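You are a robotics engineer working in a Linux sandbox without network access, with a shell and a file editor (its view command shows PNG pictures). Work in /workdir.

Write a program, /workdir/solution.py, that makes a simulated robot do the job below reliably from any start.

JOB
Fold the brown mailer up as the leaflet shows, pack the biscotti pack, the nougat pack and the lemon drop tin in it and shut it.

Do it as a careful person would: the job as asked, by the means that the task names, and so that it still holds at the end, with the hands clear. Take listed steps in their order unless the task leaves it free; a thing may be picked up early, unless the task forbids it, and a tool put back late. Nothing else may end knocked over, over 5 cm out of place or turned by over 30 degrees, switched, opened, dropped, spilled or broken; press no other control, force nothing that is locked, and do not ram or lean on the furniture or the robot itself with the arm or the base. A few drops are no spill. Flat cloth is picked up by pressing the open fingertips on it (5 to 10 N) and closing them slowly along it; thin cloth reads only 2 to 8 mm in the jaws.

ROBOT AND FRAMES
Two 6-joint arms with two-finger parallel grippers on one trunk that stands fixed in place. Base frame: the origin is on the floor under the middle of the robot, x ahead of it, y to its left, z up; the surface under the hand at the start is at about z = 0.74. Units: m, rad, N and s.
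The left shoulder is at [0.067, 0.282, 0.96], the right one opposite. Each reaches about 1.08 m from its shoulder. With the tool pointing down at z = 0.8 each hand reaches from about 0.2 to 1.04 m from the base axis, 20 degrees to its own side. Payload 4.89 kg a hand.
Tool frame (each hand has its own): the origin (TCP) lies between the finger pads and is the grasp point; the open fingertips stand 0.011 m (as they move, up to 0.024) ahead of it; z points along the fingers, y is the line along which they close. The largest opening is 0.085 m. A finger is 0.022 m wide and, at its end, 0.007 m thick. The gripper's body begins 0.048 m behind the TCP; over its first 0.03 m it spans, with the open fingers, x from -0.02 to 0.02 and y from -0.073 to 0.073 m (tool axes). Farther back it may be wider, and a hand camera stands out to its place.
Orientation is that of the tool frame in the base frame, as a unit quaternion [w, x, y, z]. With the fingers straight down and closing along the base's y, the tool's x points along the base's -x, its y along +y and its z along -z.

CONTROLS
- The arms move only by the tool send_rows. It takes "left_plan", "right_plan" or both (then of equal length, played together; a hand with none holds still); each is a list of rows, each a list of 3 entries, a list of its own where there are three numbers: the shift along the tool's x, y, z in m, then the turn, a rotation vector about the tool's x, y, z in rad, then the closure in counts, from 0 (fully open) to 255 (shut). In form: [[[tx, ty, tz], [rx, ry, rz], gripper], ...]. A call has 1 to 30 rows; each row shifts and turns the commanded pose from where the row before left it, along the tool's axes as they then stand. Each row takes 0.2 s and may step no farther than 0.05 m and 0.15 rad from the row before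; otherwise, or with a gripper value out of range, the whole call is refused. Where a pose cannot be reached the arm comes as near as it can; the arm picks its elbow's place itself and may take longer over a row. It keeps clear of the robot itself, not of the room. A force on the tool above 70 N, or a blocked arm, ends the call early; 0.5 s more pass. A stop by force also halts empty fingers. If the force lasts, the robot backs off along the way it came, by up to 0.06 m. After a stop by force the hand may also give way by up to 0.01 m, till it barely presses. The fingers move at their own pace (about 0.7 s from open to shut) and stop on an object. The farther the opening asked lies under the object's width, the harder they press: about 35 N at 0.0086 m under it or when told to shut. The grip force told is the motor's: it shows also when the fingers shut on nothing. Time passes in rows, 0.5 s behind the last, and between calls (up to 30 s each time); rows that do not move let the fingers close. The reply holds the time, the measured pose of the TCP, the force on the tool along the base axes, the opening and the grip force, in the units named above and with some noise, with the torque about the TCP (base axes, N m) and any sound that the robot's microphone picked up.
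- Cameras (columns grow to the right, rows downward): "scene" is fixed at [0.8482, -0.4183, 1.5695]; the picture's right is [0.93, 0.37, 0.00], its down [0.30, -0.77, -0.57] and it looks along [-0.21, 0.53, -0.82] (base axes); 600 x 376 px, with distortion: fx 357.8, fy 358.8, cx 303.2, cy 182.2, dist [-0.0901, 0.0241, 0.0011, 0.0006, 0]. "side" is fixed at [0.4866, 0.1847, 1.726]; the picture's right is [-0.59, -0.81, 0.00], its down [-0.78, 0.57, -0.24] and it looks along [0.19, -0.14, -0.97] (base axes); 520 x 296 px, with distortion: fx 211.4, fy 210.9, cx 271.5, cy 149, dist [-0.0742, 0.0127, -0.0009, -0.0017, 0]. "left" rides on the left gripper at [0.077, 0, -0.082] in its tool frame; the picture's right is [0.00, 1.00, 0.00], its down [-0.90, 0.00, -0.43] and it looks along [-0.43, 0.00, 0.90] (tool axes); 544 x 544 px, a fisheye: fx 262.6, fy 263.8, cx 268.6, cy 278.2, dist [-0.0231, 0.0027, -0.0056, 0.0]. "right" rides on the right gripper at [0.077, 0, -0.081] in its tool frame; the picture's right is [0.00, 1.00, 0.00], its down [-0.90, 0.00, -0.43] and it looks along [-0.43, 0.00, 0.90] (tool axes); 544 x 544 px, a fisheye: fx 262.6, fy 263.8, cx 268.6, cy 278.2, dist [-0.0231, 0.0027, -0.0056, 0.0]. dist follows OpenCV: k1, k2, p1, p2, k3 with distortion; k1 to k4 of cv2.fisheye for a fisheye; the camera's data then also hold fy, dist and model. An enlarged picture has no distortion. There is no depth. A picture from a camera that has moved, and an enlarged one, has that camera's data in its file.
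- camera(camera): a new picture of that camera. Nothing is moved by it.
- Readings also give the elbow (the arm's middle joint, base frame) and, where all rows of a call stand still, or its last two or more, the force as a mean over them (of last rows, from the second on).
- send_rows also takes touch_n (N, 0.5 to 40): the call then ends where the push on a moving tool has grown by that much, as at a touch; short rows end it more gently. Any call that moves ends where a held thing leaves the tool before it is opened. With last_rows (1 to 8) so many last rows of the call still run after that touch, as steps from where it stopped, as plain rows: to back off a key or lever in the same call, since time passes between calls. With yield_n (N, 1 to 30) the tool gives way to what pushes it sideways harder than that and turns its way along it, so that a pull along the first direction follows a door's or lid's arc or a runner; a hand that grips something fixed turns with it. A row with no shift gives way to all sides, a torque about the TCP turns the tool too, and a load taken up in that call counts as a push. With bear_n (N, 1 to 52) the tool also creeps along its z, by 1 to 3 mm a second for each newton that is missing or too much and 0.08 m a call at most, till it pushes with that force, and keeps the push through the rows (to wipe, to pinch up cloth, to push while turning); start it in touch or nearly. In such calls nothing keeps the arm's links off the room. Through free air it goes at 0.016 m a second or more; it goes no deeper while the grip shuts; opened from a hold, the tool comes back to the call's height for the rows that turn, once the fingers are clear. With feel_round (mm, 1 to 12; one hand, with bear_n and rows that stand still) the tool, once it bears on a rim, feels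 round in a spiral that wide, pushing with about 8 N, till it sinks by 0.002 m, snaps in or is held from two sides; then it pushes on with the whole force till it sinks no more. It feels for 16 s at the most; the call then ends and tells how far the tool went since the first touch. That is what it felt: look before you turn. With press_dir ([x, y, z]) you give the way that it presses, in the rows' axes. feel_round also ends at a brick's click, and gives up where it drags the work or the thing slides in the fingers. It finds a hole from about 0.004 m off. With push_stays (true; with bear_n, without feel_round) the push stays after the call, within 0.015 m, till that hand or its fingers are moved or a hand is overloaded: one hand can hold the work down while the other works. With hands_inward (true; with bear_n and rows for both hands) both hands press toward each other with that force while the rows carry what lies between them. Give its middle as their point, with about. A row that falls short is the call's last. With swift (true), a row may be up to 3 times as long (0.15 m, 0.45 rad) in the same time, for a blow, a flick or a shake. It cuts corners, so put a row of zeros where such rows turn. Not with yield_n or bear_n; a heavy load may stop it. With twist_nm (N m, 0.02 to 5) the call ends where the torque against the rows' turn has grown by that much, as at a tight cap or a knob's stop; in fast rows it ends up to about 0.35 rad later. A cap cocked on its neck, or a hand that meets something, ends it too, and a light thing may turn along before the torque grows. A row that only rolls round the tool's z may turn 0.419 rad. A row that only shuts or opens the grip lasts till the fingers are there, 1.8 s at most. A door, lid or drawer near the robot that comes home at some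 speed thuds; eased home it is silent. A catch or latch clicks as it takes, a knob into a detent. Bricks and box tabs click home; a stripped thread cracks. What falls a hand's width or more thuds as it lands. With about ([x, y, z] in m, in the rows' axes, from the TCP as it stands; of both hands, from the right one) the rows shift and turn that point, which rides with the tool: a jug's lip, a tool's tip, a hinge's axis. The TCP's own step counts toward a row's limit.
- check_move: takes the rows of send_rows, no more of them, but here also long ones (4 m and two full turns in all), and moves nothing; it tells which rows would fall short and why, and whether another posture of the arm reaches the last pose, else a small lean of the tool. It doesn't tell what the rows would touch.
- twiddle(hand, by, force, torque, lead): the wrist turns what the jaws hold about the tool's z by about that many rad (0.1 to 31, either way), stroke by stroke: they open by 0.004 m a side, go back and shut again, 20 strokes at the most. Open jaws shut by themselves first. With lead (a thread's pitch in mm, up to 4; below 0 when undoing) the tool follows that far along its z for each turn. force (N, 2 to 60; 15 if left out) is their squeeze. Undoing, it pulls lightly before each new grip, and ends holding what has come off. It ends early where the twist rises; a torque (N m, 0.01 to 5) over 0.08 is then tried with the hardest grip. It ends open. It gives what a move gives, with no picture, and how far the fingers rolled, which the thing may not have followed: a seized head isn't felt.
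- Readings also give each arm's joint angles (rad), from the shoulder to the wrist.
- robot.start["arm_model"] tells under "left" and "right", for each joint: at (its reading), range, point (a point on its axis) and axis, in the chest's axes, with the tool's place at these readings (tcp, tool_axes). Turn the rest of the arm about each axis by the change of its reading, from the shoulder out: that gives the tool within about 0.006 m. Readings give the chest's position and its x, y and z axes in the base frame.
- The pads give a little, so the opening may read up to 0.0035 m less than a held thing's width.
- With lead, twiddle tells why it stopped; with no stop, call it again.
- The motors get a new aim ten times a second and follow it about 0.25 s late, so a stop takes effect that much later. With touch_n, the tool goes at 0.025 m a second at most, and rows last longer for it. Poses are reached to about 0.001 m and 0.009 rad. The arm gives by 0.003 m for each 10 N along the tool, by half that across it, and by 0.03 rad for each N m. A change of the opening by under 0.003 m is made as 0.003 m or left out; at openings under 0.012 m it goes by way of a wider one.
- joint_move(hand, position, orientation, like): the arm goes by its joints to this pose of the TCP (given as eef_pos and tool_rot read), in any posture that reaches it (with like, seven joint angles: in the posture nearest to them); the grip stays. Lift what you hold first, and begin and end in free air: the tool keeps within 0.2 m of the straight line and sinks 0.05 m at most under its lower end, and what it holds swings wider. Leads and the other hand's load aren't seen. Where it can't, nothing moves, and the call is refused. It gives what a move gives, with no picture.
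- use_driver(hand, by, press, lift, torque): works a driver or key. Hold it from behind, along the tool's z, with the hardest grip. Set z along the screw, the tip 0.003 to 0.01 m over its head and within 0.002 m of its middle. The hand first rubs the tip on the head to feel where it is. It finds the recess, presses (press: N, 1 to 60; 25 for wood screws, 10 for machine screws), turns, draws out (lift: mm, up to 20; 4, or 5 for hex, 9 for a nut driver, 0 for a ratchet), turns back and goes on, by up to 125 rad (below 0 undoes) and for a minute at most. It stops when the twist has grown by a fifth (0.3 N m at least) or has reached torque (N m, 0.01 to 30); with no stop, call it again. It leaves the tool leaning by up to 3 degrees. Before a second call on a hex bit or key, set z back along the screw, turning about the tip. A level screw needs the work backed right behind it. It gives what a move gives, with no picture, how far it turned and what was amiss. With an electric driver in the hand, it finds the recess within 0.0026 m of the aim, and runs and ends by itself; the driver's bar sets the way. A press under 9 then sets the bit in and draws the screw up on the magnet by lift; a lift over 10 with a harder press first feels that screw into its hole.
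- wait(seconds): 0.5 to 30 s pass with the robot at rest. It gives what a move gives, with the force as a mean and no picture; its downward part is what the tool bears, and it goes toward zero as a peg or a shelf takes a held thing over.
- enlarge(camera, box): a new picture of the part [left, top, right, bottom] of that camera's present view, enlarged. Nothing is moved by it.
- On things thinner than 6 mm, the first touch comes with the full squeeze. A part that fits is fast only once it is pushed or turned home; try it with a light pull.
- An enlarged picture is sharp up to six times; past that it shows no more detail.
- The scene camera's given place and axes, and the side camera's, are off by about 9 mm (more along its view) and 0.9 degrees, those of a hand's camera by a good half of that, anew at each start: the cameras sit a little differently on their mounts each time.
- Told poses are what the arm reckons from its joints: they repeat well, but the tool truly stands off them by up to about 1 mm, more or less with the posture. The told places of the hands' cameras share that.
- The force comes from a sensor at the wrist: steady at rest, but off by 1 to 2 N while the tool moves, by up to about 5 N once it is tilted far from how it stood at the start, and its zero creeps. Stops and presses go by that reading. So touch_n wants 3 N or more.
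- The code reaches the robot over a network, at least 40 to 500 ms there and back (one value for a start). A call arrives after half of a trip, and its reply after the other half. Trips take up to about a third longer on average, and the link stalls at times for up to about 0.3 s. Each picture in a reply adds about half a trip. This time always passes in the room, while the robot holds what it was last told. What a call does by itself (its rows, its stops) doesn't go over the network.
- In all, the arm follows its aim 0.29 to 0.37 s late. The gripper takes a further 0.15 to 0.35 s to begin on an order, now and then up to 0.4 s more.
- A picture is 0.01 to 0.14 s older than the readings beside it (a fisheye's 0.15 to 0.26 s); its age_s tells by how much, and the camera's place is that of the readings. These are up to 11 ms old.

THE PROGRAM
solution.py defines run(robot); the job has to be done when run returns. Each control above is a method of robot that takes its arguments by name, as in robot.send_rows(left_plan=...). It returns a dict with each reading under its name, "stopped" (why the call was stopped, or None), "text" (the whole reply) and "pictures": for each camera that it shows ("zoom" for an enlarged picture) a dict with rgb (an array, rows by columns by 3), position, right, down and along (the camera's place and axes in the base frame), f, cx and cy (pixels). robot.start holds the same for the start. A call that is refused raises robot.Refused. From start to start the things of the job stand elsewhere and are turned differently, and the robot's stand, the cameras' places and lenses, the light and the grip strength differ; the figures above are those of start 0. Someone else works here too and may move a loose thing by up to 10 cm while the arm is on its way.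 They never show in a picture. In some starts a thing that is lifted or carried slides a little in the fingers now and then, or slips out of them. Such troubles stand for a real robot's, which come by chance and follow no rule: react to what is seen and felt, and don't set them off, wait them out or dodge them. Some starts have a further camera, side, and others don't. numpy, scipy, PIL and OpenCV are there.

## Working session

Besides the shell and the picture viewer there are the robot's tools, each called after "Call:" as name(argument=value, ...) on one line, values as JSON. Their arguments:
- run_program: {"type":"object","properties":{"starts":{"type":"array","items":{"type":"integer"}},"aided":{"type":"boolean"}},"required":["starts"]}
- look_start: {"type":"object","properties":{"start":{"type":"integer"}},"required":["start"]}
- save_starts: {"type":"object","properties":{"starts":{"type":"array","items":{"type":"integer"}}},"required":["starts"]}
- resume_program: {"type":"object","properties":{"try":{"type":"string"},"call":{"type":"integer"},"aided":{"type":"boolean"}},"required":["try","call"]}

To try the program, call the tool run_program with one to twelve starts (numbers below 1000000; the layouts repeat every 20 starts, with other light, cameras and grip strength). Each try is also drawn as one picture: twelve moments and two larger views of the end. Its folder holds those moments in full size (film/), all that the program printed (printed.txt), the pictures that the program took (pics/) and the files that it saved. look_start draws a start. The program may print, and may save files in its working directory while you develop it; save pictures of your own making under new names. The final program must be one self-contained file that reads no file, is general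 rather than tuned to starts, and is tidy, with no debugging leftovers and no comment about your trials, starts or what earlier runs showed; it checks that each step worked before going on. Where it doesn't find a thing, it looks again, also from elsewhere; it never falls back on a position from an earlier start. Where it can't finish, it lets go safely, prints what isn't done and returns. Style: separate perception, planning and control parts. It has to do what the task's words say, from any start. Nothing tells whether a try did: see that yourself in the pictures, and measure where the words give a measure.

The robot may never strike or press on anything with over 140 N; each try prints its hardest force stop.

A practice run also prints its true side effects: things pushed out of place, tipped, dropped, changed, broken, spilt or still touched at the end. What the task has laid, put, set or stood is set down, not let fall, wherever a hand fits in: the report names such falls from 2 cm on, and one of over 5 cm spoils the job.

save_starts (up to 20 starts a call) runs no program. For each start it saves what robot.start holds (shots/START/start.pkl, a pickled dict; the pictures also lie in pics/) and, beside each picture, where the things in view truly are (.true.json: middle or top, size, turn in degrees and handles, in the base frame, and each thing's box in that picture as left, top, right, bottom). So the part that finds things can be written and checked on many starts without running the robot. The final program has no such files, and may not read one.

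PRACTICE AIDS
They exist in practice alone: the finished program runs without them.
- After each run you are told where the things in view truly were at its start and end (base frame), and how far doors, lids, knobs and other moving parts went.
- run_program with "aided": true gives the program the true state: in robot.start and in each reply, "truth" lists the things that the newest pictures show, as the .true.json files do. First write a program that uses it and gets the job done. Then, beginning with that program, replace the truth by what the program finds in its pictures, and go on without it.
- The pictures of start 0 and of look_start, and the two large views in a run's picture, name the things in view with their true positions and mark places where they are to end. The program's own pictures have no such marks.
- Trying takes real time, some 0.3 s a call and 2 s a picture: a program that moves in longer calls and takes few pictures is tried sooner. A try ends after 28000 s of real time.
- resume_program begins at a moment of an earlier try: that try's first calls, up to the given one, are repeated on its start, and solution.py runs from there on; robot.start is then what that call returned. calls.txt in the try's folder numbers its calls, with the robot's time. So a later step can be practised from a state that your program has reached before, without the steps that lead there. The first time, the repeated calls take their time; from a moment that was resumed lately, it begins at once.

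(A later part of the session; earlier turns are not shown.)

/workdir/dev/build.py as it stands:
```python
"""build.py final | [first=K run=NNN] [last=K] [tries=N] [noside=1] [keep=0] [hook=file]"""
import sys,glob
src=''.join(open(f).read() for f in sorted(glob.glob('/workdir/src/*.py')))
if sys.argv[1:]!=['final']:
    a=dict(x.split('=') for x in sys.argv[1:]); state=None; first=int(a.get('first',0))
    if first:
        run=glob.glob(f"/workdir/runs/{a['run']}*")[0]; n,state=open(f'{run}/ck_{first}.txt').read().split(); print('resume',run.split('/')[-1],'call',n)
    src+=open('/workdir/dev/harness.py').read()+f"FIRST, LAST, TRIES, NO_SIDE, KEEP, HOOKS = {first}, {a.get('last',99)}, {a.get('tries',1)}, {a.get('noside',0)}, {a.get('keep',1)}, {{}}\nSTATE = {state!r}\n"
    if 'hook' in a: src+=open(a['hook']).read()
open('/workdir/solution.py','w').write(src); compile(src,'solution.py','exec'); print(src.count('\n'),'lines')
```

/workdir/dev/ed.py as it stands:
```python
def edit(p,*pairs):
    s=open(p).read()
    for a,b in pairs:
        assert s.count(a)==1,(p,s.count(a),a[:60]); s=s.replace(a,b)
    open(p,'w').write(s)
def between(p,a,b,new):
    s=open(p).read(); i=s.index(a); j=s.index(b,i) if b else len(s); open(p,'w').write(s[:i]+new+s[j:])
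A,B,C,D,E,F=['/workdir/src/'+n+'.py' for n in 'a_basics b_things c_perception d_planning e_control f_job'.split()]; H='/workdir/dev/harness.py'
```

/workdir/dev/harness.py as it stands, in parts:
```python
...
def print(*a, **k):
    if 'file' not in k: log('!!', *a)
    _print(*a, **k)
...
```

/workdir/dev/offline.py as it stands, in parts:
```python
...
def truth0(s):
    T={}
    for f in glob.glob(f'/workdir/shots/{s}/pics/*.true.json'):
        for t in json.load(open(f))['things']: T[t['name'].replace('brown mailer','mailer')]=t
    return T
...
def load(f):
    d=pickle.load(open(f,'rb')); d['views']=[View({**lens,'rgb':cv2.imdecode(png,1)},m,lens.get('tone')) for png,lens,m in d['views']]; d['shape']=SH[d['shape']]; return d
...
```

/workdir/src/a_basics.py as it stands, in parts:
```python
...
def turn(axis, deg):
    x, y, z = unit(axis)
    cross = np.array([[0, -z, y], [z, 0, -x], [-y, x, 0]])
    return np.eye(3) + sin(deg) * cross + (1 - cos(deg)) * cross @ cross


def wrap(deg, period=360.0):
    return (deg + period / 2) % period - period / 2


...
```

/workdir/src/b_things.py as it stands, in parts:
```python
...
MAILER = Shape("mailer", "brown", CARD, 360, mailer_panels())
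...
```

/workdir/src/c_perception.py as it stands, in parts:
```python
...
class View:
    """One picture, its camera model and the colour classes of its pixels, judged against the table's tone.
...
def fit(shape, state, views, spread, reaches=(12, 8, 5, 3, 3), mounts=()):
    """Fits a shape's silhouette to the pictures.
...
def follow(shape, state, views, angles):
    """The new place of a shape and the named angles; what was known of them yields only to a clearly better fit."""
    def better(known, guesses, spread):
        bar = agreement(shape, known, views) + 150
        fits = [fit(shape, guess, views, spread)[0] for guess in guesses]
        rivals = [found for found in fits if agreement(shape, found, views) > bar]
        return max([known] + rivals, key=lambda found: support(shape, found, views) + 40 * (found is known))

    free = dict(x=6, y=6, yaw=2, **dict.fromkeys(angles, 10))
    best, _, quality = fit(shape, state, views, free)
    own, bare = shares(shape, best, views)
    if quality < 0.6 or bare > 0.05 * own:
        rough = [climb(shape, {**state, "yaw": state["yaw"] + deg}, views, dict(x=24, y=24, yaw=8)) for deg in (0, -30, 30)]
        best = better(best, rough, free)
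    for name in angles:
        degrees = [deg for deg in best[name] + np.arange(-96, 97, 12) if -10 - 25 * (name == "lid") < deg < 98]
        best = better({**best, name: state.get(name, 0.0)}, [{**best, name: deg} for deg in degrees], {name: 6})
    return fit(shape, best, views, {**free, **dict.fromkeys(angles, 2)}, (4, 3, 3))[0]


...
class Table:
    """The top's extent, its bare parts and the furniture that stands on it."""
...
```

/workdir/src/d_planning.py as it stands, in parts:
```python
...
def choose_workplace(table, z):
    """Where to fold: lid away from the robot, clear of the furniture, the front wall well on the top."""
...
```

```bash
cd /workdir && cat > tmp/nuis.py <<'EOF'
exec(open('/workdir/dev/offline.py').read())
from multiprocessing import Pool
cv2.setNumThreads(1)
def one(f):
    d=load(f); t=d['truth']; views=d['views']; angles=d['extra']; out=[]
    free = dict(x=6, y=6, yaw=2, **dict.fromkeys(angles, 10))
    best,_,q=fit(MAILER,d['state'],views,free)
    if np.hypot(best['x']-t['x'],best['y']-t['y'])>8 or best.get('back',0)<30: return None
    for nu in ({},dict(back=3,lid=3),dict(back=3,lid=3,front=2),{k:3 for k in best if k not in('x','y','z','yaw')}|dict(lid=3)):
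        st=fit(MAILER,best,views,{**nu,**free,**dict.fromkeys(angles,2)},(4,3,3))[0]
        out.append([*(turn(Z,t['yaw']).T@[st['x']-t['x'],st['y']-t['y'],0])[:2],wrap(st['yaw']-t['yaw'])])
    return out
fs=sorted(glob.glob('/workdir/runs/063*/look_*follow_mai.pkl'))
with Pool() as P: R=P.map(one,fs)
A=np.array([r for r in R if r]); fs=[f for f,r in zip(fs,R) if r]
for k in range(4): print(k,np.percentile(np.abs(A[:,k]),[50,90,99,100],axis=0).T.round(2).tolist(), fs[np.abs(A[:,k,1]).argmax()][-34:])
EOF
time python3 tmp/nuis.py
cat > tmp/edge.py <<'EOF'
exec(open('/workdir/dev/offline.py').read())
for s in list(range(20))+list(range(200,220)):
    st=pickle.load(open(f'/workdir/shots/{s}/start.pkl','rb')); views=[View(p,np.zeros(6)) for p in st['pictures'].values()]
    T=truth0(s); m=T['mailer']; blank=dict(x=m['centre'][0]*1000,y=m['centre'][1]*1000,z=740,yaw=m['yaw'])
    tb=Table(views,740,blank); w=choose_workplace(tb,740); col=int((w.origin[1]+900)/4); xs=np.flatnonzero(tb.top[:,col])*4+120
    print(f'{s}:wp{w.origin[0]:.0f},{w.origin[1]:.0f} e{xs[0]}-{xs[-1]}',end='; ')
EOF
python3 tmp/edge.py
```

```text
0 [[0.37, 0.84, 1.22, 1.31], [0.6, 1.35, 1.91, 3.88], [0.26, 0.49, 0.85, 0.89]] _start216/look_0289_follow_mai.pkl
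1 [[0.35, 0.84, 1.17, 1.23], [0.52, 1.31, 1.91, 2.0], [0.26, 0.49, 0.61, 0.78]] _start216/look_0416_follow_mai.pkl
2 [[0.35, 0.82, 1.17, 1.23], [0.53, 1.3, 1.91, 2.01], [0.25, 0.51, 0.61, 0.78]] _start216/look_0416_follow_mai.pkl
3 [[0.42, 0.83, 1.16, 1.24], [0.54, 1.32, 1.91, 2.05], [0.26, 0.49, 0.61, 0.77]] _start216/look_0416_follow_mai.pkl
0:wp570,0 e416-1172; 1:wp555,0 e400-1172; 2:wp555,0 e356-1112; 3:wp505,0 e356-1124; 4:wp555,0 e360-1108; 5:wp555,0 e404-1160; 6:wp510,0 e272-1056; 7:wp505,0 e300-1072; 8:wp605,0 e456-1216; 9:wp515,0 e352-1116; 10:wp500,0 e292-1060; 11:wp645,0 e492-1236; 12:wp660,0 e508-1236; 13:wp605,0 e452-1192; 14:wp555,0 e388-1172; 15:wp500,0 e348-1100; 16:wp635,0 e480-1236; 17:wp555,0 e400-1172; 18:wp565,0 e412-1156; 19:wp605,0 e452-1216; 200:wp555,0 e404-1156; 201:wp555,0 e388-1160; 202:wp555,0 e340-1104; 203:wp510,0 e356-1120; 204:wp555,0 e360-1112; 205:wp555,0 e400-1160; 206:wp530,0 e304-1080; 207:wp505,0 e312-1080; 208:wp615,0 e460-1220; 209:wp510,0 e352-1116; 210:wp510,0 e316-1072; 211:wp650,0 e496-1236; 212:wp665,0 e512-1236; 213:wp605,0 e452-1216; 214:wp555,0 e400-1156; 215:wp505,0 e344-1108; 216:wp655,0 e500-1236; 217:wp555,0 e400-1164; 218:wp555,0 e392-1180; 219:wp610,0 e452-1220; 
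real	1m20.731s
user	2m14.571s
sys	0m1.304s
```

```bash
cd /workdir && python3 - <<'EOF'
exec(open('dev/ed.py').read())
edit(C,('''    return fit(shape, best, views, {**free, **dict.fromkeys(angles, 2)}, (4, 3, 3))[0]
''','''    fine = fit(shape, best, views, {**free, **dict.fromkeys((*angles, "back", "lid"), 2.5)}, (4, 3, 3))[0]
    return {**best, **{name: fine[name] for name in free}}
'''))
EOF
python3 dev/build.py tries=4 && python3 dev/smoke.py 12 0 | tail -3; python3 dev/build.py first=3 run=063_start208 last=5 tries=2
```

```text
1846 lines
297 calls 
== END (call 516, 0 s)
resume 063_start208 call 123
1846 lines
```

Call:
resume_program(try="063_start208", call=123, aided=true)

```text
start 208: the program ran to its end; ended at 394 s after 122 calls; force stops 0; side effects: treat box front is still touched; picture: runs/064_start208/film.png
truly, at the start (base frame, m): brown mailer middle [0.739, 0.012, 0.741], turned -155.0 degrees; biscotti pack middle [0.627, 0.322, 0.751], turned 53.0 degrees; brown mailer inside top [0.741, 0.009, 0.743], turned -155.0 degrees; nougat pack middle [0.826, 0.317, 0.749], turned 178.0 degrees; lemon drop tin middle [0.714, -0.289, 0.75], turned 39.0 degrees; brown mailer right lid wing middle [0.71, -0.183, 0.741], turned to 0.0 degrees (shut 90.0, open 0.0); brown mailer right back ear middle [0.666, -0.112, 0.741], turned to 0.0 degrees (shut 90.0, open 0.0); brown mailer right inner wall middle [0.565, -0.068, 0.741], turned to 0.0 degrees (shut 90.0, open 0.0); brown mailer right wall top middle [0.594, -0.055, 0.741], turned to 0.0 degrees (shut 90.0, open 0.0); brown mailer right outer wall middle [0.624, -0.041, 0.741], turned to -0.0 degrees (shut 90.0, open 0.0); brown mailer lid middle [0.808, -0.137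, 0.741], turned to -0.0 degrees (shut 90.0, open 0.0); brown mailer tuck flap middle [0.841, -0.208, 0.741], turned to -0.0 degrees (shut 90.0, open 0.0); brown mailer back wall middle [0.774, -0.063, 0.741], turned to -0.0 degrees (shut 90.0, open 0.0); brown mailer right front ear middle [0.597, 0.037, 0.741], turned to -0.0 degrees (shut 90.0, open 0.0); brown mailer left lid wing middle [0.907, -0.092, 0.741], turned to 0.0 degrees (shut 90.0, open 0.0); brown mailer front wall middle [0.705, 0.087, 0.741], turned to 0.0 degrees (shut 90.0, open 0.0)
truly, at the end (base frame, m): brown mailer middle [0.567, -0.001, 0.742], turned -89.0 degrees; biscotti pack middle [0.628, 0.323, 0.751], turned -180.0 degrees; brown mailer inside top [0.571, -0.001, 0.743], turned -89.0 degrees; nougat pack middle [0.826, 0.317, 0.749], turned 178.0 degrees; lemon drop tin middle [0.729, -0.304, 0.75], turned -6.0 degrees; brown mailer right front ear middle [0.538, -0.097, 0.77], turned to 86.6 degrees (shut 90.0, open 0.0); brown mailer front wall middle [0.513, -0.001, 0.771], turned to 89.6 degrees (shut 90.0, open 0.0); brown mailer left inner wall middle [0.565, 0.191, 0.742], turned to 0.0 degrees (shut 90.0, open 0.0); brown mailer right outer wall middle [0.569, -0.128, 0.742], turned to 0.2 degrees (shut 90.0, open 0.0); brown mailer left wall top middle [0.566, 0.159, 0.742], turned to 0.0 degrees (shut 90.0, open 0.0); brown mailer right back ear middle [0.621, -0.098, 0.778], turned to 84.4 degrees (shut 90.0, open 0.0); brown mailer left front ear middle [0.536, 0.095, 0.77], turned to 87.2 degrees (shut 90.0, open 0.0); brown mailer left outer wall middle [0.566, 0.127, 0.742], turned to 0.1 degrees (shut 90.0, open 0.0); brown mailer right wall top middle [0.569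, -0.161, 0.742], turned to 0.0 degrees (shut 90.0, open 0.0); brown mailer left back ear middle [0.619, 0.097, 0.778], turned to 84.3 degrees (shut 90.0, open 0.0); brown mailer back wall middle [0.64, 0.0, 0.764], turned to 51.4 degrees (shut 90.0, open 0.0)
truly, parts that move: brown mailer right lid wing turns from 90 (shut) to 0 (open) degrees: 0 at the start, 0 to 0.1 on the way, 0.1 at the end; brown mailer right back ear turns from 90 (shut) to 0 (open) degrees: 0 at the start, -1.2 to 144.7 on the way, 84.4 at the end; brown mailer right inner wall turns from 90 (shut) to 0 (open) degrees: 0 at the start, 0 to 0 on the way, 0 at the end; brown mailer right wall top turns from 90 (shut) to 0 (open) degrees: 0 at the start, 0 to 0 on the way, 0 at the end; brown mailer right outer wall turns from 90 (shut) to 0 (open) degrees: -0 at the start, -0 to 0.2 on the way, 0.2 at the end; brown mailer lid turns from 90 (shut) to 0 (open) degrees: -0 at the start, -0 to 9 on the way, 0.4 at the end; brown mailer tuck flap turns from 90 (shut) to 0 (open) degrees: -0 at the start, -0.1 to 0.9 on the way, -0.1 at the end; brown mailer back wall turns from 90 (shut) to 0 (open) degrees: -0 at the start, -0 to 89 on the way, 51.4 at the end
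```

```bash
cd /workdir && awk '$1>=150' runs/064_start208/log.txt | grep -v "take_front\|grip<\|arrive<travel" | cut -c1-130 | head -60; python3 dev/build.py tries=4
```

```text
== 3 fold the back wall up (call 127, 183 s)
151   LOOK mai err[-0.0 -1.2 -0.1] f=85/83 b=0/-0 bare0.00 3.0s
155 raise_back<fold_back L[-82 216 111]w85 R[25 -35 147]w3 box[0 16]0 tilt20 f=70
156 arrive<raise_back L[-83 215 42]w85
157 raise_back<fold_back L[-42 217 42]w85 box[1 17]-1 tilt19
158 raise_back<fold_back R[25 -49 92]w3 box[0 5]0 tilt8 f=82
159 lower<raise_back R[25 -54 67]w3 box[0 0]0 tilt3 f=87
160 lower<raise_back R[25 -54 37]w3 box[0 1]0 tilt3 f=93
161 lower<raise_back R[25 -54 37]w3
163 withdraw<raise_back R[25 -54 98]w30
164 arrive<raise_back R[-4 1 113]w0 box[1 0]0 tilt3
165 arrive<hold_base R[-4 1 23]w0
166 hold_base<raise_back R[-5 1 8]w0 box[1 0]0 tilt2
167 bear<hold_base R[-4 1 4]w0 RF[3 -8 31] box[1 0]0 b=4 lid=3
171   LOOK mai err[-0.0 0.4 -0.5] b=5/4 bare0.01 2.2s
172 raise_back<fold_back L[-61 13 149]w85 RF[3 -6 30] box[0 1]-1 b=85 lid=9
173 raise_back<fold_back L[-61 53 149]w85 RF[3 -7 31] b=73 lid=6
175 ease<leave_base LF[0 2 4] R[-5 -0 27]w0 box[1 -4]0 b=85 lid=5
177 fold_back L[-51 91 136]w3 box[1 -1]0 b=73 lid=1
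179 withdraw<fold_back L[-104 104 187]w51 box[0 -2]1 b=63
183   LOOK mai err[-0.2 -0.7 -0.2] f=84/83 b=63/63 lid=0/1 bare0.00 5.1s
== 4 fold the right ears in (call 183, 273 s)
188   LOOK mai err[-0.1 -0.6 -0.2] f=84/83 b=62/63 bare0.00 3.4s
195   LOOK mai err[-0.0 -0.6 -0.3] b=62/62 bare0.00 2.0s
196 arrive<push_flap R[151 121 52]w0 box[0 1]0
197 push_flap<fold_ears R[123 97 28]w0
198 push_flap<fold_ears R[75 46 34]w0 b=55 RbE=145
199 wait<push_flap
200 push_flap<fold_ears R[178 38 100]w0 RbE=84
204   LOOK mai err[0.3 -0.7 -0.3] b=54/54 bare0.00 2.0s
205 arrive<push_flap R[151 -87 68]w0
206 push_flap<fold_ears R[125 -78 32]w0
207 push_flap<fold_ears R[75 -28 25]w0 RfE=148
208 wait<push_flap
209 push_flap<fold_ears R[177 -28 84]w0 RfE=87
213   LOOK mai err[0.2 -0.4 -0.3] b=55/54 RbE=84/84 RfE=84/87 bare0.00 4.8s
== 5 fold the left ears in (call 213, 332 s)
218   LOOK mai err[-0.2 -1.0 -0.4] f=91/90 b=54/54 bare0.00 3.7s
223 withdraw<fold_ears L[-84 -53 143]w40
227   LOOK mai err[0.4 0.2 -0.3] b=55/54 bare0.00 1.9s
228 arrive<push_flap L[-152 128 48]w0 box[0 0]0
229 push_flap<fold_ears L[-124 101 24]w0
230 push_flap<fold_ears L[-76 49 35]w0 box[1 1]-1 LbE=146
231 wait<push_flap b=50
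232 push_flap<fold_ears L[-177 50 103]w0 box[0 0]-1 LbE=84
236   LOOK mai err[0.2 0.0 -0.6] b=51/51 bare0.02 2.0s
237 arrive<push_flap L[-151 -88 68]w0 box[0 0]1
238 push_flap<fold_ears L[-126 -78 32]w0
239 push_flap<fold_ears L[-75 -29 25]w0 LfE=149
240 wait<push_flap
241 push_flap<fold_ears L[-178 -27 83]w0 LfE=87
245   LOOK mai err[-0.3 -0.6 -0.6] b=51/51 LbE=87/84 LfE=84/87 bare0.02 4.7s
== END (call 245, 393 s)
1846 lines
```

Call:
run_program(starts=[221,222,223,224,226,228,229,230,231,233,234,238], aided=true)

```text
start 221: the program ran to its end; ended at 810 s after 512 calls; force stops 0; side effects: none; picture: runs/065_start221/film.png
truly, at the start (base frame, m): brown mailer middle [0.617, 0.039, 0.741], turned -72.0 degrees; biscotti pack middle [0.533, 0.36, 0.751], turned 177.0 degrees; brown mailer inside top [0.621, 0.04, 0.743], turned -72.0 degrees; nougat pack middle [0.751, 0.299, 0.749], turned -54.0 degrees; lemon drop tin middle [0.559, -0.214, 0.75], turned 90.0 degrees; brown mailer right front ear middle [0.576, -0.099, 0.741], turned to -0.0 degrees (shut 90.0, open 0.0); brown mailer right outer wall middle [0.656, -0.083, 0.741], turned to -0.0 degrees (shut 90.0, open 0.0); brown mailer front wall middle [0.538, 0.013, 0.741], turned to 0.0 degrees (shut 90.0, open 0.0); brown mailer right wall top middle [0.666, -0.114, 0.741], turned to 0.0 degrees (shut 90.0, open 0.0); brown mailer left inner wall middle [0.558, 0.221, 0.741], turned to 0.0 degrees (shut 90.0, open 0.0); brown mailer right inner wall middle [0.676, -0.144, 0.741], turned to 0.0 degrees (shut 90.0, open 0.0); brown mailer left wall top middle [0.568, 0.191, 0.741], turned to 0.0 degrees (shut 90.0, open 0.0); brown mailer left back ear middle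 [0.658, 0.176, 0.741], turned to 0.0 degrees (shut 90.0, open 0.0); brown mailer right back ear middle [0.731, -0.049, 0.741], turned to 0.0 degrees (shut 90.0, open 0.0); brown mailer left outer wall middle [0.578, 0.16, 0.741], turned to -0.0 degrees (shut 90.0, open 0.0); brown mailer left lid wing middle [0.741, 0.192, 0.741], turned to 0.0 degrees (shut 90.0, open 0.0)
truly, at the end (base frame, m): brown mailer middle [0.561, 0.002, 0.741], turned -88.0 degrees; biscotti pack middle [0.559, 0.026, 0.754], turned 92.0 degrees; brown mailer inside top [0.565, 0.002, 0.743], turned -88.0 degrees; nougat pack middle [0.558, 0.027, 0.774], turned -88.0 degrees; lemon drop tin middle [0.562, -0.056, 0.753], turned 92.0 degrees; brown mailer right wall top middle [0.565, -0.093, 0.799], turned to 92.9 degrees (shut 90.0, open 0.0); brown mailer left wall top middle [0.557, 0.097, 0.799], turned to 93.1 degrees (shut 90.0, open 0.0); brown mailer right front ear middle [0.534, -0.094, 0.769], turned to 89.5 degrees (shut 90.0, open 0.0); brown mailer right outer wall middle [0.565, -0.096, 0.771], turned to 89.5 degrees (shut 90.0, open 0.0); brown mailer left outer wall middle [0.557, 0.1, 0.771], turned to 89.5 degrees (shut 90.0, open 0.0); brown mailer left front ear middle [0.527, 0.096, 0.769], turned to 89.5 degrees (shut 90.0, open 0.0); brown mailer right lid wing middle [0.565, -0.085, 0.776], turned to 90.3 degrees (shut 90.0, open 0.0); brown mailer left lid wing middle [0.558, 0.089, 0.776], turned to 88.9 degrees (shut 90.0, open 0.0); brown mailer right inner wall middle [0.565, -0.089, 0.771], turned to 86.4 degrees (shut 90.0, open 0.0); brown mailer left inner wall middle [0.557, 0.093, 0.771], turned to 86.1 degrees (shut 90.0, open 0.0); brown mailer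 left back ear middle [0.587, 0.098, 0.769], turned to 89.5 degrees (shut 90.0, open 0.0)
truly, parts that move: brown mailer right front ear turns from 90 (shut) to 0 (open) degrees: -0 at the start, -8.7 to 151.1 on the way, 89.5 at the end; brown mailer right outer wall turns from 90 (shut) to 0 (open) degrees: -0 at the start, -0 to 90.4 on the way, 89.5 at the end; brown mailer front wall turns from 90 (shut) to 0 (open) degrees: 0 at the start, 0 to 140.6 on the way, 89.2 at the end; brown mailer right wall top turns from 90 (shut) to 0 (open) degrees: 0 at the start, 0 to 95 on the way, 92.9 at the end; brown mailer left inner wall turns from 90 (shut) to 0 (open) degrees: 0 at the start, -1.3 to 99.5 on the way, 86.1 at the end; brown mailer right inner wall turns from 90 (shut) to 0 (open) degrees: 0 at the start, 0 to 110.2 on the way, 86.4 at the end; brown mailer left wall top turns from 90 (shut) to 0 (open) degrees: 0 at the start, -1.8 to 98.2 on the way, 93.1 at the end; brown mailer left back ear turns from 90 (shut) to 0 (open) degrees: 0 at the start, -0.9 to 149.1 on the way, 89.5 at the end

start 222: the program ran to its end; ended at 1000 s after 514 calls; force stops 0; side effects: none; picture: runs/065_start222/film.png
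truly, at the start (base frame, m): brown mailer middle [0.502, 0.026, 0.741], turned -93.0 degrees; biscotti pack middle [0.548, 0.355, 0.751], turned -76.0 degrees; brown mailer inside top [0.506, 0.026, 0.743], turned -93.0 degrees; nougat pack middle [0.717, 0.286, 0.749], turned 30.0 degrees; lemon drop tin middle [0.679, -0.187, 0.75], turned -62.0 degrees; brown mailer right back ear middle [0.577, -0.097, 0.741], turned to 0.0 degrees (shut 90.0, open 0.0); brown mailer right outer wall middle [0.495, -0.101, 0.741], turned to -0.0 degrees (shut 90.0, open 0.0); brown mailer right wall top middle [0.493, -0.134, 0.741], turned to 0.0 degrees (shut 90.0, open 0.0); brown mailer left inner wall middle [0.514, 0.217, 0.741], turned to 0.0 degrees (shut 90.0, open 0.0); brown mailer right inner wall middle [0.491, -0.165, 0.741], turned to 0.0 degrees (shut 90.0, open 0.0); brown mailer right lid wing middle [0.661, -0.092, 0.741], turned to 0.0 degrees (shut 90.0, open 0.0); brown mailer left wall top middle [0.512, 0.186, 0.741], turned to 0.0 degrees (shut 90.0, open 0.0); brown mailer back wall middle [0.585, 0.021, 0.741], turned to -0.0 degrees (shut 90.0, open 0.0); brown mailer right front ear middle [0.414, -0.087, 0.741], turned to -0.0 degrees (shut 90.0, open 0.0); brown mailer left outer wall middle [0.51, 0.153, 0.741], turned to -0.0 degrees (shut 90.0, open 0.0); brown mailer lid middle [0.667, 0.016, 0.741], turned to -0.0 degrees (shut 90.0, open 0.0)
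truly, at the end (base frame, m): brown mailer middle [0.557, 0.001, 0.741], turned -88.0 degrees; biscotti pack middle [0.555, 0.025, 0.754], turned -88.0 degrees; brown mailer inside top [0.561, 0.002, 0.743], turned -88.0 degrees; nougat pack middle [0.555, 0.025, 0.774], turned -88.0 degrees; lemon drop tin middle [0.559, -0.058, 0.753], turned -60.0 degrees; brown mailer left wall top middle [0.553, 0.096, 0.799], turned to 93.4 degrees (shut 90.0, open 0.0); brown mailer right wall top middle [0.561, -0.094, 0.799], turned to 92.5 degrees (shut 90.0, open 0.0); brown mailer right front ear middle [0.531, -0.095, 0.769], turned to 89.5 degrees (shut 90.0, open 0.0); brown mailer left outer wall middle [0.553, 0.1, 0.771], turned to 89.5 degrees (shut 90.0, open 0.0); brown mailer right outer wall middle [0.561, -0.097, 0.771], turned to 89.5 degrees (shut 90.0, open 0.0); brown mailer left front ear middle [0.522, 0.095, 0.769], turned to 89.5 degrees (shut 90.0, open 0.0); brown mailer left lid wing middle [0.554, 0.088, 0.776], turned to 90.1 degrees (shut 90.0, open 0.0); brown mailer right lid wing middle [0.562, -0.086, 0.776], turned to 89.8 degrees (shut 90.0, open 0.0); brown mailer left inner wall middle [0.553, 0.093, 0.771], turned to 85.9 degrees (shut 90.0, open 0.0); brown mailer right inner wall middle [0.561, -0.09, 0.771], turned to 86.7 degrees (shut 90.0, open 0.0); brown mailer left back ear middle [0.583, 0.098, 0.769], turned to 89.5 degrees (shut 90.0, open 0.0)
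truly, parts that move: brown mailer right back ear turns from 90 (shut) to 0 (open) degrees: 0 at the start, -0.9 to 143.8 on the way, 89.5 at the end; brown mailer right outer wall turns from 90 (shut) to 0 (open) degrees: -0 at the start, -0 to 90.4 on the way, 89.5 at the end; brown mailer right wall top turns from 90 (shut) to 0 (open) degrees: 0 at the start, 0 to 95 on the way, 92.5 at the end; brown mailer left inner wall turns from 90 (shut) to 0 (open) degrees: 0 at the start, -1.1 to 99.5 on the way, 85.9 at the end; brown mailer right inner wall turns from 90 (shut) to 0 (open) degrees: 0 at the start, 0 to 110.2 on the way, 86.7 at the end; brown mailer right lid wing turns from 90 (shut) to 0 (open) degrees: 0 at the start, 0 to 151.4 on the way, 89.8 at the end; brown mailer left wall top turns from 90 (shut) to 0 (open) degrees: 0 at the start, -1.7 to 98.2 on the way, 93.4 at the end; brown mailer back wall turns from 90 (shut) to 0 (open) degrees: -0 at the start, -0 to 91.1 on the way, 91.1 at the end
While trying to pack the nougat pack: the nougat pack slipped from the left hand.

start 223: the program ran to its end; ended at 991 s after 502 calls; force stops 0; side effects: none; picture: runs/065_start223/film.png
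truly, at the start (base frame, m): brown mailer middle [0.543, 0.061, 0.741], turned -61.0 degrees; biscotti pack middle [0.453, 0.393, 0.751], turned -165.0 degrees; brown mailer inside top [0.546, 0.063, 0.743], turned -61.0 degrees; nougat pack middle [0.59, 0.364, 0.749], turned -154.0 degrees; lemon drop tin middle [0.591, -0.251, 0.75], turned 14.0 degrees; brown mailer right front ear middle [0.528, -0.083, 0.741], turned to -0.0 degrees (shut 90.0, open 0.0); brown mailer right wall top middle [0.62, -0.079, 0.741], turned to 0.0 degrees (shut 90.0, open 0.0); brown mailer right outer wall middle [0.604, -0.051, 0.741], turned to -0.0 degrees (shut 90.0, open 0.0); brown mailer right inner wall middle [0.635, -0.107, 0.741], turned to 0.0 degrees (shut 90.0, open 0.0); brown mailer front wall middle [0.47, 0.021, 0.741], turned to 0.0 degrees (shut 90.0, open 0.0); brown mailer right back ear middle [0.671, -0.004, 0.741], turned to 0.0 degrees (shut 90.0, open 0.0); brown mailer back wall middle [0.616, 0.101, 0.741], turned to -0.0 degrees (shut 90.0, open 0.0); brown mailer right lid wing middle [0.74, 0.045, 0.741], turned to 0.0 degrees (shut 90.0, open 0.0); brown mailer left front ear middle [0.414, 0.125, 0.741], turned to -0.0 degrees (shut 90.0, open 0.0); brown mailer left inner wall middle [0.451, 0.229, 0.741], turned to 0.0 degrees (shut 90.0, open 0.0); brown mailer lid middle [0.687, 0.14, 0.741], turned to -0.0 degrees (shut 90.0, open 0.0)
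truly, at the end (base frame, m): brown mailer middle [0.517, 0.079, 0.741], turned -87.0 degrees; biscotti pack middle [0.514, 0.101, 0.754], turned 93.0 degrees; brown mailer inside top [0.521, 0.079, 0.743], turned -87.0 degrees; nougat pack middle [0.514, 0.104, 0.774], turned 93.0 degrees; brown mailer left wall top middle [0.511, 0.174, 0.799], turned to 93.3 degrees (shut 90.0, open 0.0); brown mailer right wall top middle [0.522, -0.016, 0.799], turned to 92.9 degrees (shut 90.0, open 0.0); brown mailer left outer wall middle [0.511, 0.177, 0.771], turned to 89.5 degrees (shut 90.0, open 0.0); brown mailer right front ear middle [0.492, -0.018, 0.769], turned to 89.5 degrees (shut 90.0, open 0.0); brown mailer right outer wall middle [0.523, -0.02, 0.771], turned to 89.5 degrees (shut 90.0, open 0.0); brown mailer left front ear middle [0.48, 0.172, 0.769], turned to 89.5 degrees (shut 90.0, open 0.0); brown mailer left lid wing middle [0.512, 0.165, 0.776], turned to 90.2 degrees (shut 90.0, open 0.0); brown mailer left inner wall middle [0.511, 0.17, 0.771], turned to 86.0 degrees (shut 90.0, open 0.0); brown mailer right lid wing middle [0.523, -0.008, 0.776], turned to 89.2 degrees (shut 90.0, open 0.0); brown mailer right inner wall middle [0.522, -0.013, 0.771], turned to 86.4 degrees (shut 90.0, open 0.0); brown mailer left back ear middle [0.541, 0.175, 0.769], turned to 89.5 degrees (shut 90.0, open 0.0); brown mailer right back ear middle [0.552, -0.015, 0.769], turned to 89.5 degrees (shut 90.0, open 0.0)
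truly, parts that move: brown mailer right front ear turns from 90 (shut) to 0 (open) degrees: -0 at the start, -7.3 to 147.5 on the way, 89.5 at the end; brown mailer right wall top turns from 90 (shut) to 0 (open) degrees: 0 at the start, 0 to 94.6 on the way, 92.9 at the end; brown mailer right outer wall turns from 90 (shut) to 0 (open) degrees: -0 at the start, -0 to 90.4 on the way, 89.5 at the end; brown mailer right inner wall turns from 90 (shut) to 0 (open) degrees: 0 at the start, 0 to 103.3 on the way, 86.4 at the end; brown mailer front wall turns from 90 (shut) to 0 (open) degrees: 0 at the start, 0 to 139.9 on the way, 89.3 at the end; brown mailer right back ear turns from 90 (shut) to 0 (open) degrees: 0 at the start, -0.9 to 142 on the way, 89.5 at the end; brown mailer back wall turns from 90 (shut) to 0 (open) degrees: -0 at the start, -0 to 91.2 on the way, 91.1 at the end; brown mailer right lid wing turns from 90 (shut) to 0 (open) degrees: 0 at the start, 0 to 151.4 on the way, 89.2 at the end

start 224: the program ran to its end; ended at 810 s after 522 calls; force stops 0; side effects: none; picture: runs/065_start224/film.png
truly, at the start (base frame, m): brown mailer middle [0.523, -0.077, 0.741], turned -119.0 degrees; biscotti pack middle [0.551, 0.314, 0.751], turned 87.0 degrees; brown mailer inside top [0.526, -0.079, 0.743], turned -119.0 degrees; nougat pack middle [0.737, 0.235, 0.749], turned -115.0 degrees; lemon drop tin middle [0.742, -0.373, 0.75], turned 108.0 degrees; brown mailer left inner wall middle [0.615, 0.091, 0.741], turned to 0.0 degrees (shut 90.0, open 0.0); brown mailer left wall top middle [0.6, 0.063, 0.741], turned to 0.0 degrees (shut 90.0, open 0.0); brown mailer left front ear middle [0.509, 0.066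, 0.741], turned to -0.0 degrees (shut 90.0, open 0.0); brown mailer left outer wall middle [0.584, 0.034, 0.741], turned to -0.0 degrees (shut 90.0, open 0.0); brown mailer right lid wing middle [0.615, -0.252, 0.741], turned to 0.0 degrees (shut 90.0, open 0.0); brown mailer left back ear middle [0.652, -0.013, 0.741], turned to 0.0 degrees (shut 90.0, open 0.0); brown mailer right back ear middle [0.537, -0.22, 0.741], turned to 0.0 degrees (shut 90.0, open 0.0); brown mailer tuck flap middle [0.735, -0.194, 0.741], turned to -0.0 degrees (shut 90.0, open 0.0); brown mailer lid middle [0.667, -0.157, 0.741], turned to -0.0 degrees (shut 90.0, open 0.0); brown mailer front wall middle [0.45, -0.037, 0.741], turned to 0.0 degrees (shut 90.0, open 0.0); brown mailer right inner wall middle [0.43, -0.245, 0.741], turned to 0.0 degrees (shut 90.0, open 0.0)
truly, at the end (base frame, m): brown mailer middle [0.559, 0.002, 0.741], turned -88.0 degrees; biscotti pack middle [0.557, 0.025, 0.754], turned 92.0 degrees; brown mailer inside top [0.563, 0.002, 0.743], turned -88.0 degrees; lemon drop tin middle [0.56, -0.057, 0.753], turned 154.0 degrees; brown mailer left wall top middle [0.555, 0.097, 0.799], turned to 93.4 degrees (shut 90.0, open 0.0); brown mailer right wall top middle [0.563, -0.093, 0.799], turned to 92.5 degrees (shut 90.0, open 0.0); brown mailer right front ear middle [0.533, -0.094, 0.769], turned to 89.5 degrees (shut 90.0, open 0.0); brown mailer left outer wall middle [0.555, 0.101, 0.771], turned to 89.5 degrees (shut 90.0, open 0.0); brown mailer right outer wall middle [0.564, -0.096, 0.771], turned to 89.5 degrees (shut 90.0, open 0.0); brown mailer left front ear middle [0.525, 0.096, 0.769], turned to 89.5 degrees (shut 90.0, open 0.0); brown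 mailer left lid wing middle [0.556, 0.09, 0.776], turned to 89.0 degrees (shut 90.0, open 0.0); brown mailer right lid wing middle [0.564, -0.084, 0.776], turned to 90.4 degrees (shut 90.0, open 0.0); brown mailer left inner wall middle [0.555, 0.094, 0.771], turned to 85.9 degrees (shut 90.0, open 0.0); brown mailer right inner wall middle [0.563, -0.089, 0.771], turned to 86.8 degrees (shut 90.0, open 0.0); brown mailer left back ear middle [0.585, 0.099, 0.769], turned to 89.5 degrees (shut 90.0, open 0.0); brown mailer right back ear middle [0.593, -0.091, 0.769], turned to 89.5 degrees (shut 90.0, open 0.0)
truly, parts that move: brown mailer left inner wall turns from 90 (shut) to 0 (open) degrees: 0 at the start, -1.3 to 107.1 on the way, 85.9 at the end; brown mailer left wall top turns from 90 (shut) to 0 (open) degrees: 0 at the start, -1.8 to 98.2 on the way, 93.4 at the end; brown mailer left front ear turns from 90 (shut) to 0 (open) degrees: -0 at the start, -6.7 to 148.9 on the way, 89.5 at the end; brown mailer left outer wall turns from 90 (shut) to 0 (open) degrees: -0 at the start, -5.9 to 90.4 on the way, 89.5 at the end; brown mailer right lid wing turns from 90 (shut) to 0 (open) degrees: 0 at the start, 0 to 153 on the way, 90.4 at the end; brown mailer left back ear turns from 90 (shut) to 0 (open) degrees: 0 at the start, -0.9 to 146.5 on the way, 89.5 at the end; brown mailer right back ear turns from 90 (shut) to 0 (open) degrees: 0 at the start, -0.9 to 144.2 on the way, 89.5 at the end; brown mailer tuck flap turns from 90 (shut) to 0 (open) degrees: -0 at the start, -1.4 to 115.6 on the way, 88.2 at the end
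While trying to bring the blank to the workplace: the nougat pack slipped from the left hand.

start 226: the program ran to its end; ended at 824 s after 518 calls; force stops 0; side effects: none; picture: runs/065_start226/film.png
truly, at the start (base frame, m): brown mailer middle [0.558, -0.014, 0.741], turned 10.0 degrees; biscotti pack middle [0.36, 0.312, 0.751], turned 112.0 degrees; brown mailer inside top [0.557, -0.01, 0.743], turned 10.0 degrees; nougat pack middle [0.564, 0.405, 0.749], turned 99.0 degrees; lemon drop tin middle [0.52, -0.301, 0.75], turned 175.0 degrees; brown mailer tuck flap middle [0.514, 0.224, 0.741], turned to -0.0 degrees (shut 90.0, open 0.0); brown mailer right lid wing middle [0.635, 0.168, 0.741], turned to 0.0 degrees (shut 90.0, open 0.0); brown mailer lid middle [0.528, 0.148, 0.741], turned to -0.0 degrees (shut 90.0, open 0.0); brown mailer right back ear middle [0.66, 0.088, 0.741], turned to 0.0 degrees (shut 90.0, open 0.0); brown mailer back wall middle [0.543, 0.068, 0.741], turned to -0.0 degrees (shut 90.0, open 0.0); brown mailer left lid wing middle [0.422, 0.129, 0.741], turned to 0.0 degrees (shut 90.0, open 0.0); brown mailer right front ear middle [0.689, -0.073, 0.741], turned to -0.0 degrees (shut 90.0, open 0.0); brown mailer front wall middle [0.573, -0.095, 0.741], turned to 0.0 degrees (shut 90.0, open 0.0); brown mailer right outer wall middle [0.683, 0.009, 0.741], turned to -0.0 degrees (shut 90.0, open 0.0); brown mailer left back ear middle [0.427, 0.045, 0.741], turned to 0.0 degrees (shut 90.0, open 0.0); brown mailer right wall top middle [0.715, 0.015, 0.741], turned to 0.0 degrees (shut 90.0, open 0.0)
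truly, at the end (base frame, m): brown mailer middle [0.519, -0.003, 0.741], turned -88.0 degrees; biscotti pack middle [0.517, 0.023, 0.754], turned 91.0 degrees; brown mailer inside top [0.523, -0.003, 0.743], turned -88.0 degrees; nougat pack middle [0.516, 0.022, 0.774], turned 91.0 degrees; lemon drop tin middle [0.52, -0.062, 0.753], turned 175.0 degrees; brown mailer left wall top middle [0.516, 0.092, 0.799], turned to 93.3 degrees (shut 90.0, open 0.0); brown mailer right wall top middle [0.522, -0.098, 0.799], turned to 93.0 degrees (shut 90.0, open 0.0); brown mailer left outer wall middle [0.516, 0.095, 0.771], turned to 89.5 degrees (shut 90.0, open 0.0); brown mailer left front ear middle [0.486, 0.091, 0.769], turned to 89.5 degrees (shut 90.0, open 0.0); brown mailer right front ear middle [0.491, -0.099, 0.769], turned to 89.5 degrees (shut 90.0, open 0.0); brown mailer right outer wall middle [0.522, -0.102, 0.771], turned to 89.5 degrees (shut 90.0, open 0.0); brown mailer left lid wing middle [0.517, 0.084, 0.776], turned to 89.1 degrees (shut 90.0, open 0.0); brown mailer left inner wall middle [0.516, 0.088, 0.771], turned to 85.9 degrees (shut 90.0, open 0.0); brown mailer right lid wing middle [0.522, -0.09, 0.776], turned to 89.3 degrees (shut 90.0, open 0.0); brown mailer right inner wall middle [0.521, -0.095, 0.771], turned to 86.3 degrees (shut 90.0, open 0.0); brown mailer left back ear middle [0.546, 0.093, 0.769], turned to 89.5 degrees (shut 90.0, open 0.0)
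truly, parts that move: brown mailer tuck flap turns from 90 (shut) to 0 (open) degrees: -0 at the start, -1.2 to 117.4 on the way, 88.2 at the end; brown mailer right lid wing turns from 90 (shut) to 0 (open) degrees: 0 at the start, 0 to 152 on the way, 89.3 at the end; brown mailer lid turns from 90 (shut) to 0 (open) degrees: -0 at the start, -37.7 to 91.3 on the way, 91.3 at the end; brown mailer right back ear turns from 90 (shut) to 0 (open) degrees: 0 at the start, -1.1 to 143.2 on the way, 89.5 at the end; brown mailer back wall turns from 90 (shut) to 0 (open) degrees: -0 at the start, -0 to 91.2 on the way, 91.2 at the end; brown mailer left lid wing turns from 90 (shut) to 0 (open) degrees: 0 at the start, 0 to 150.6 on the way, 89.1 at the end; brown mailer right front ear turns from 90 (shut) to 0 (open) degrees: -0 at the start, -7.7 to 149.3 on the way, 89.5 at the end; brown mailer front wall turns from 90 (shut) to 0 (open) degrees: 0 at the start, 0 to 140.1 on the way, 89.2 at the end

start 228: the program ran to its end; ended at 921 s after 543 calls; force stops 0; side effects: none; picture: runs/065_start228/film.png
truly, at the start (base frame, m): brown mailer middle [0.739, 0.012, 0.741], turned -155.0 degrees; biscotti pack middle [0.627, 0.322, 0.751], turned 53.0 degrees; brown mailer inside top [0.741, 0.009, 0.743], turned -155.0 degrees; nougat pack middle [0.826, 0.317, 0.749], turned 178.0 degrees; lemon drop tin middle [0.714, -0.289, 0.75], turned 39.0 degrees; brown mailer right inner wall middle [0.565, -0.068, 0.741], turned to 0.0 degrees (shut 90.0, open 0.0); brown mailer right wall top middle [0.594, -0.055, 0.741], turned to 0.0 degrees (shut 90.0, open 0.0); brown mailer right outer wall middle [0.624, -0.041, 0.741],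 turned to -0.0 degrees (shut 90.0, open 0.0); brown mailer right back ear middle [0.666, -0.112, 0.741], turned to 0.0 degrees (shut 90.0, open 0.0); brown mailer right front ear middle [0.597, 0.037, 0.741], turned to -0.0 degrees (shut 90.0, open 0.0); brown mailer right lid wing middle [0.71, -0.183, 0.741], turned to 0.0 degrees (shut 90.0, open 0.0); brown mailer front wall middle [0.705, 0.087, 0.741], turned to 0.0 degrees (shut 90.0, open 0.0); brown mailer back wall middle [0.774, -0.063, 0.741], turned to -0.0 degrees (shut 90.0, open 0.0); brown mailer lid middle [0.808, -0.137, 0.741], turned to -0.0 degrees (shut 90.0, open 0.0); brown mailer left front ear middle [0.813, 0.136, 0.741], turned to -0.0 degrees (shut 90.0, open 0.0); brown mailer tuck flap middle [0.841, -0.208, 0.741], turned to -0.0 degrees (shut 90.0, open 0.0)
truly, at the end (base frame, m): brown mailer middle [0.563, -0.001, 0.741], turned -88.0 degrees; biscotti pack middle [0.561, 0.023, 0.754], turned 91.0 degrees; brown mailer inside top [0.567, -0.001, 0.743], turned -88.0 degrees; nougat pack middle [0.56, 0.023, 0.774], turned 92.0 degrees; lemon drop tin middle [0.564, -0.06, 0.753], turned 38.0 degrees; brown mailer left wall top middle [0.56, 0.094, 0.799], turned to 93.4 degrees (shut 90.0, open 0.0); brown mailer right wall top middle [0.566, -0.096, 0.799], turned to 92.8 degrees (shut 90.0, open 0.0); brown mailer right front ear middle [0.535, -0.097, 0.769], turned to 89.5 degrees (shut 90.0, open 0.0); brown mailer left outer wall middle [0.56, 0.097, 0.771], turned to 89.5 degrees (shut 90.0, open 0.0); brown mailer right outer wall middle [0.566, -0.099, 0.771], turned to 89.5 degrees (shut 90.0, open 0.0); brown mailer left front ear middle [0.529, 0.093, 0.769],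 turned to 89.5 degrees (shut 90.0, open 0.0); brown mailer left lid wing middle [0.561, 0.086, 0.776], turned to 89.8 degrees (shut 90.0, open 0.0); brown mailer right lid wing middle [0.566, -0.088, 0.776], turned to 89.9 degrees (shut 90.0, open 0.0); brown mailer left inner wall middle [0.56, 0.09, 0.771], turned to 85.9 degrees (shut 90.0, open 0.0); brown mailer right inner wall middle [0.565, -0.092, 0.771], turned to 86.5 degrees (shut 90.0, open 0.0); brown mailer left back ear middle [0.59, 0.095, 0.769], turned to 89.5 degrees (shut 90.0, open 0.0)
truly, parts that move: brown mailer right inner wall turns from 90 (shut) to 0 (open) degrees: 0 at the start, 0 to 103 on the way, 86.5 at the end; brown mailer right wall top turns from 90 (shut) to 0 (open) degrees: 0 at the start, 0 to 94.6 on the way, 92.8 at the end; brown mailer right outer wall turns from 90 (shut) to 0 (open) degrees: -0 at the start, -0 to 90.4 on the way, 89.5 at the end; brown mailer right back ear turns from 90 (shut) to 0 (open) degrees: 0 at the start, -1 to 144.4 on the way, 89.5 at the end; brown mailer right front ear turns from 90 (shut) to 0 (open) degrees: -0 at the start, -8.2 to 151.5 on the way, 89.5 at the end; brown mailer right lid wing turns from 90 (shut) to 0 (open) degrees: 0 at the start, 0 to 152.2 on the way, 89.9 at the end; brown mailer front wall turns from 90 (shut) to 0 (open) degrees: 0 at the start, 0 to 140.3 on the way, 89.2 at the end; brown mailer back wall turns from 90 (shut) to 0 (open) degrees: -0 at the start, -0 to 91.2 on the way, 91.2 at the end

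start 229: the program ran to its end; ended at 775 s after 515 calls; force stops 0; side effects: none; picture: runs/065_start229/film.png
truly, at the start (base frame, m): brown mailer middle [0.502, -0.081, 0.741], turned -96.0 degrees; biscotti pack middle [0.502, 0.238, 0.751], turned -51.0 degrees; brown mailer inside top [0.506, -0.082, 0.743], turned -96.0 degrees; nougat pack middle [0.657, 0.202, 0.749], turned -138.0 degrees; lemon drop tin middle [0.657, -0.325, 0.75], turned 26.0 degrees; brown mailer right inner wall middle [0.482, -0.272, 0.741], turned to 0.0 degrees (shut 90.0, open 0.0); brown mailer right back ear middle [0.571, -0.208, 0.741], turned to 0.0 degrees (shut 90.0, open 0.0); brown mailer right wall top middle [0.485, -0.24, 0.741], turned to 0.0 degrees (shut 90.0, open 0.0); brown mailer right lid wing middle [0.655, -0.206, 0.741], turned to 0.0 degrees (shut 90.0, open 0.0); brown mailer right outer wall middle [0.489, -0.208, 0.741], turned to -0.0 degrees (shut 90.0, open 0.0); brown mailer left inner wall middle [0.522, 0.109, 0.741], turned to 0.0 degrees (shut 90.0, open 0.0); brown mailer left wall top middle [0.518, 0.078, 0.741], turned to 0.0 degrees (shut 90.0, open 0.0); brown mailer left back ear middle [0.595, 0.028, 0.741], turned to 0.0 degrees (shut 90.0, open 0.0); brown mailer right front ear middle [0.408, -0.191, 0.741], turned to -0.0 degrees (shut 90.0, open 0.0); brown mailer left lid wing middle [0.677, 0.009, 0.741], turned to 0.0 degrees (shut 90.0, open 0.0); brown mailer back wall middle [0.585, -0.09, 0.741], turned to -0.0 degrees (shut 90.0, open 0.0)
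truly, at the end (base frame, m): brown mailer middle [0.506, -0.001, 0.741], turned -89.0 degrees; biscotti pack middle [0.505, 0.021, 0.754], turned -89.0 degrees; brown mailer inside top [0.51, -0.001, 0.743], turned -89.0 degrees; nougat pack middle [0.504, 0.021, 0.774], turned 91.0 degrees; lemon drop tin middle [0.506, -0.059, 0.753], turned 74.0 degrees; brown mailer left wall top middle [0.505, 0.094, 0.799], turned to 93.3 degrees (shut 90.0, open 0.0); brown mailer right wall top middle [0.508, -0.096, 0.799], turned to 92.9 degrees (shut 90.0, open 0.0); brown mailer right front ear middle [0.478, -0.097, 0.769], turned to 89.5 degrees (shut 90.0, open 0.0); brown mailer left outer wall middle [0.505, 0.097, 0.771], turned to 89.5 degrees (shut 90.0, open 0.0); brown mailer right outer wall middle [0.508, -0.1, 0.771], turned to 89.5 degrees (shut 90.0, open 0.0); brown mailer left front ear middle [0.474, 0.093, 0.769], turned to 89.5 degrees (shut 90.0, open 0.0); brown mailer left lid wing middle [0.505, 0.086, 0.776], turned to 89.5 degrees (shut 90.0, open 0.0); brown mailer right lid wing middle [0.509, -0.088, 0.776], turned to 88.9 degrees (shut 90.0, open 0.0); brown mailer left inner wall middle [0.505, 0.09, 0.771], turned to 86.0 degrees (shut 90.0, open 0.0); brown mailer right inner wall middle [0.508, -0.092, 0.771], turned to 86.4 degrees (shut 90.0, open 0.0); brown mailer left back ear middle [0.534, 0.095, 0.769], turned to 89.5 degrees (shut 90.0, open 0.0)
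truly, parts that move: brown mailer right inner wall turns from 90 (shut) to 0 (open) degrees: 0 at the start, 0 to 109.8 on the way, 86.4 at the end; brown mailer right back ear turns from 90 (shut) to 0 (open) degrees: 0 at the start, -1.1 to 143.7 on the way, 89.5 at the end; brown mailer right wall top turns from 90 (shut) to 0 (open) degrees: 0 at the start, 0 to 94.9 on the way, 92.9 at the end; brown mailer right lid wing turns from 90 (shut) to 0 (open) degrees: 0 at the start, 0 to 150.3 on the way, 88.9 at the end; brown mailer right outer wall turns from 90 (shut) to 0 (open) degrees: -0 at the start, -0 to 90.4 on the way, 89.5 at the end; brown mailer left inner wall turns from 90 (shut) to 0 (open) degrees: 0 at the start, -1.8 to 108.2 on the way, 86 at the end; brown mailer left wall top turns from 90 (shut) to 0 (open) degrees: 0 at the start, -2.3 to 98.2 on the way, 93.3 at the end; brown mailer left back ear turns from 90 (shut) to 0 (open) degrees: 0 at the start, -1.1 to 146.2 on the way, 89.5 at the end

start 230: the program ran to its end; ended at 1075 s after 507 calls; force stops 0; side effects: none; picture: runs/065_start230/film.png
truly, at the start (base frame, m): brown mailer middle [0.526, -0.041, 0.741], turned -50.0 degrees; biscotti pack middle [0.491, 0.378, 0.751], turned 30.0 degrees; brown mailer inside top [0.529, -0.038, 0.743], turned -50.0 degrees; nougat pack middle [0.696, 0.211, 0.749], turned 180.0 degrees; lemon drop tin middle [0.677, -0.286, 0.75], turned 132.0 degrees; brown mailer right front ear middle [0.538, -0.184, 0.741], turned to -0.0 degrees (shut 90.0, open 0.0); brown mailer right inner wall middle [0.648, -0.189, 0.741], turned to 0.0 degrees (shut 90.0, open 0.0); brown mailer right wall top middle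 [0.627, -0.164, 0.741], turned to 0.0 degrees (shut 90.0, open 0.0); brown mailer right outer wall middle [0.607, -0.139, 0.741], turned to -0.0 degrees (shut 90.0, open 0.0); brown mailer right back ear middle [0.664, -0.08, 0.741], turned to 0.0 degrees (shut 90.0, open 0.0); brown mailer front wall middle [0.462, -0.094, 0.741], turned to 0.0 degrees (shut 90.0, open 0.0); brown mailer back wall middle [0.59, 0.012, 0.741], turned to -0.0 degrees (shut 90.0, open 0.0); brown mailer right lid wing middle [0.722, -0.019, 0.741], turned to 0.0 degrees (shut 90.0, open 0.0); brown mailer left lid wing middle [0.584, 0.148, 0.741], turned to 0.0 degrees (shut 90.0, open 0.0); brown mailer left back ear middle [0.513, 0.103, 0.741], turned to 0.0 degrees (shut 90.0, open 0.0); brown mailer left front ear middle [0.387, -0.001, 0.741], turned to -0.0 degrees (shut 90.0, open 0.0)
truly, at the end (base frame, m): brown mailer middle [0.512, 0.001, 0.741], turned -87.0 degrees; biscotti pack middle [0.51, 0.025, 0.754], turned -87.0 degrees; brown mailer inside top [0.516, 0.001, 0.743], turned -87.0 degrees; nougat pack middle [0.509, 0.028, 0.774], turned 93.0 degrees; lemon drop tin middle [0.513, -0.058, 0.753], turned 179.0 degrees; brown mailer left wall top middle [0.507, 0.096, 0.799], turned to 93.3 degrees (shut 90.0, open 0.0); brown mailer right wall top middle [0.516, -0.094, 0.8], turned to 84.6 degrees (shut 90.0, open 0.0); brown mailer right front ear middle [0.486, -0.096, 0.769], turned to 89.5 degrees (shut 90.0, open 0.0); brown mailer left outer wall middle [0.506, 0.099, 0.771], turned to 89.5 degrees (shut 90.0, open 0.0); brown mailer right outer wall middle [0.517, -0.098, 0.771], turned to 89.5 degrees (shut 90.0, open 0.0); brown mailer left front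 ear middle [0.476, 0.094, 0.769], turned to 89.5 degrees (shut 90.0, open 0.0); brown mailer left lid wing middle [0.508, 0.088, 0.776], turned to 89.1 degrees (shut 90.0, open 0.0); brown mailer left inner wall middle [0.507, 0.092, 0.771], turned to 86.0 degrees (shut 90.0, open 0.0); brown mailer right lid wing middle [0.517, -0.086, 0.776], turned to 89.0 degrees (shut 90.0, open 0.0); brown mailer right inner wall middle [0.516, -0.09, 0.772], turned to 94.6 degrees (shut 90.0, open 0.0); brown mailer left back ear middle [0.536, 0.097, 0.769], turned to 89.5 degrees (shut 90.0, open 0.0)
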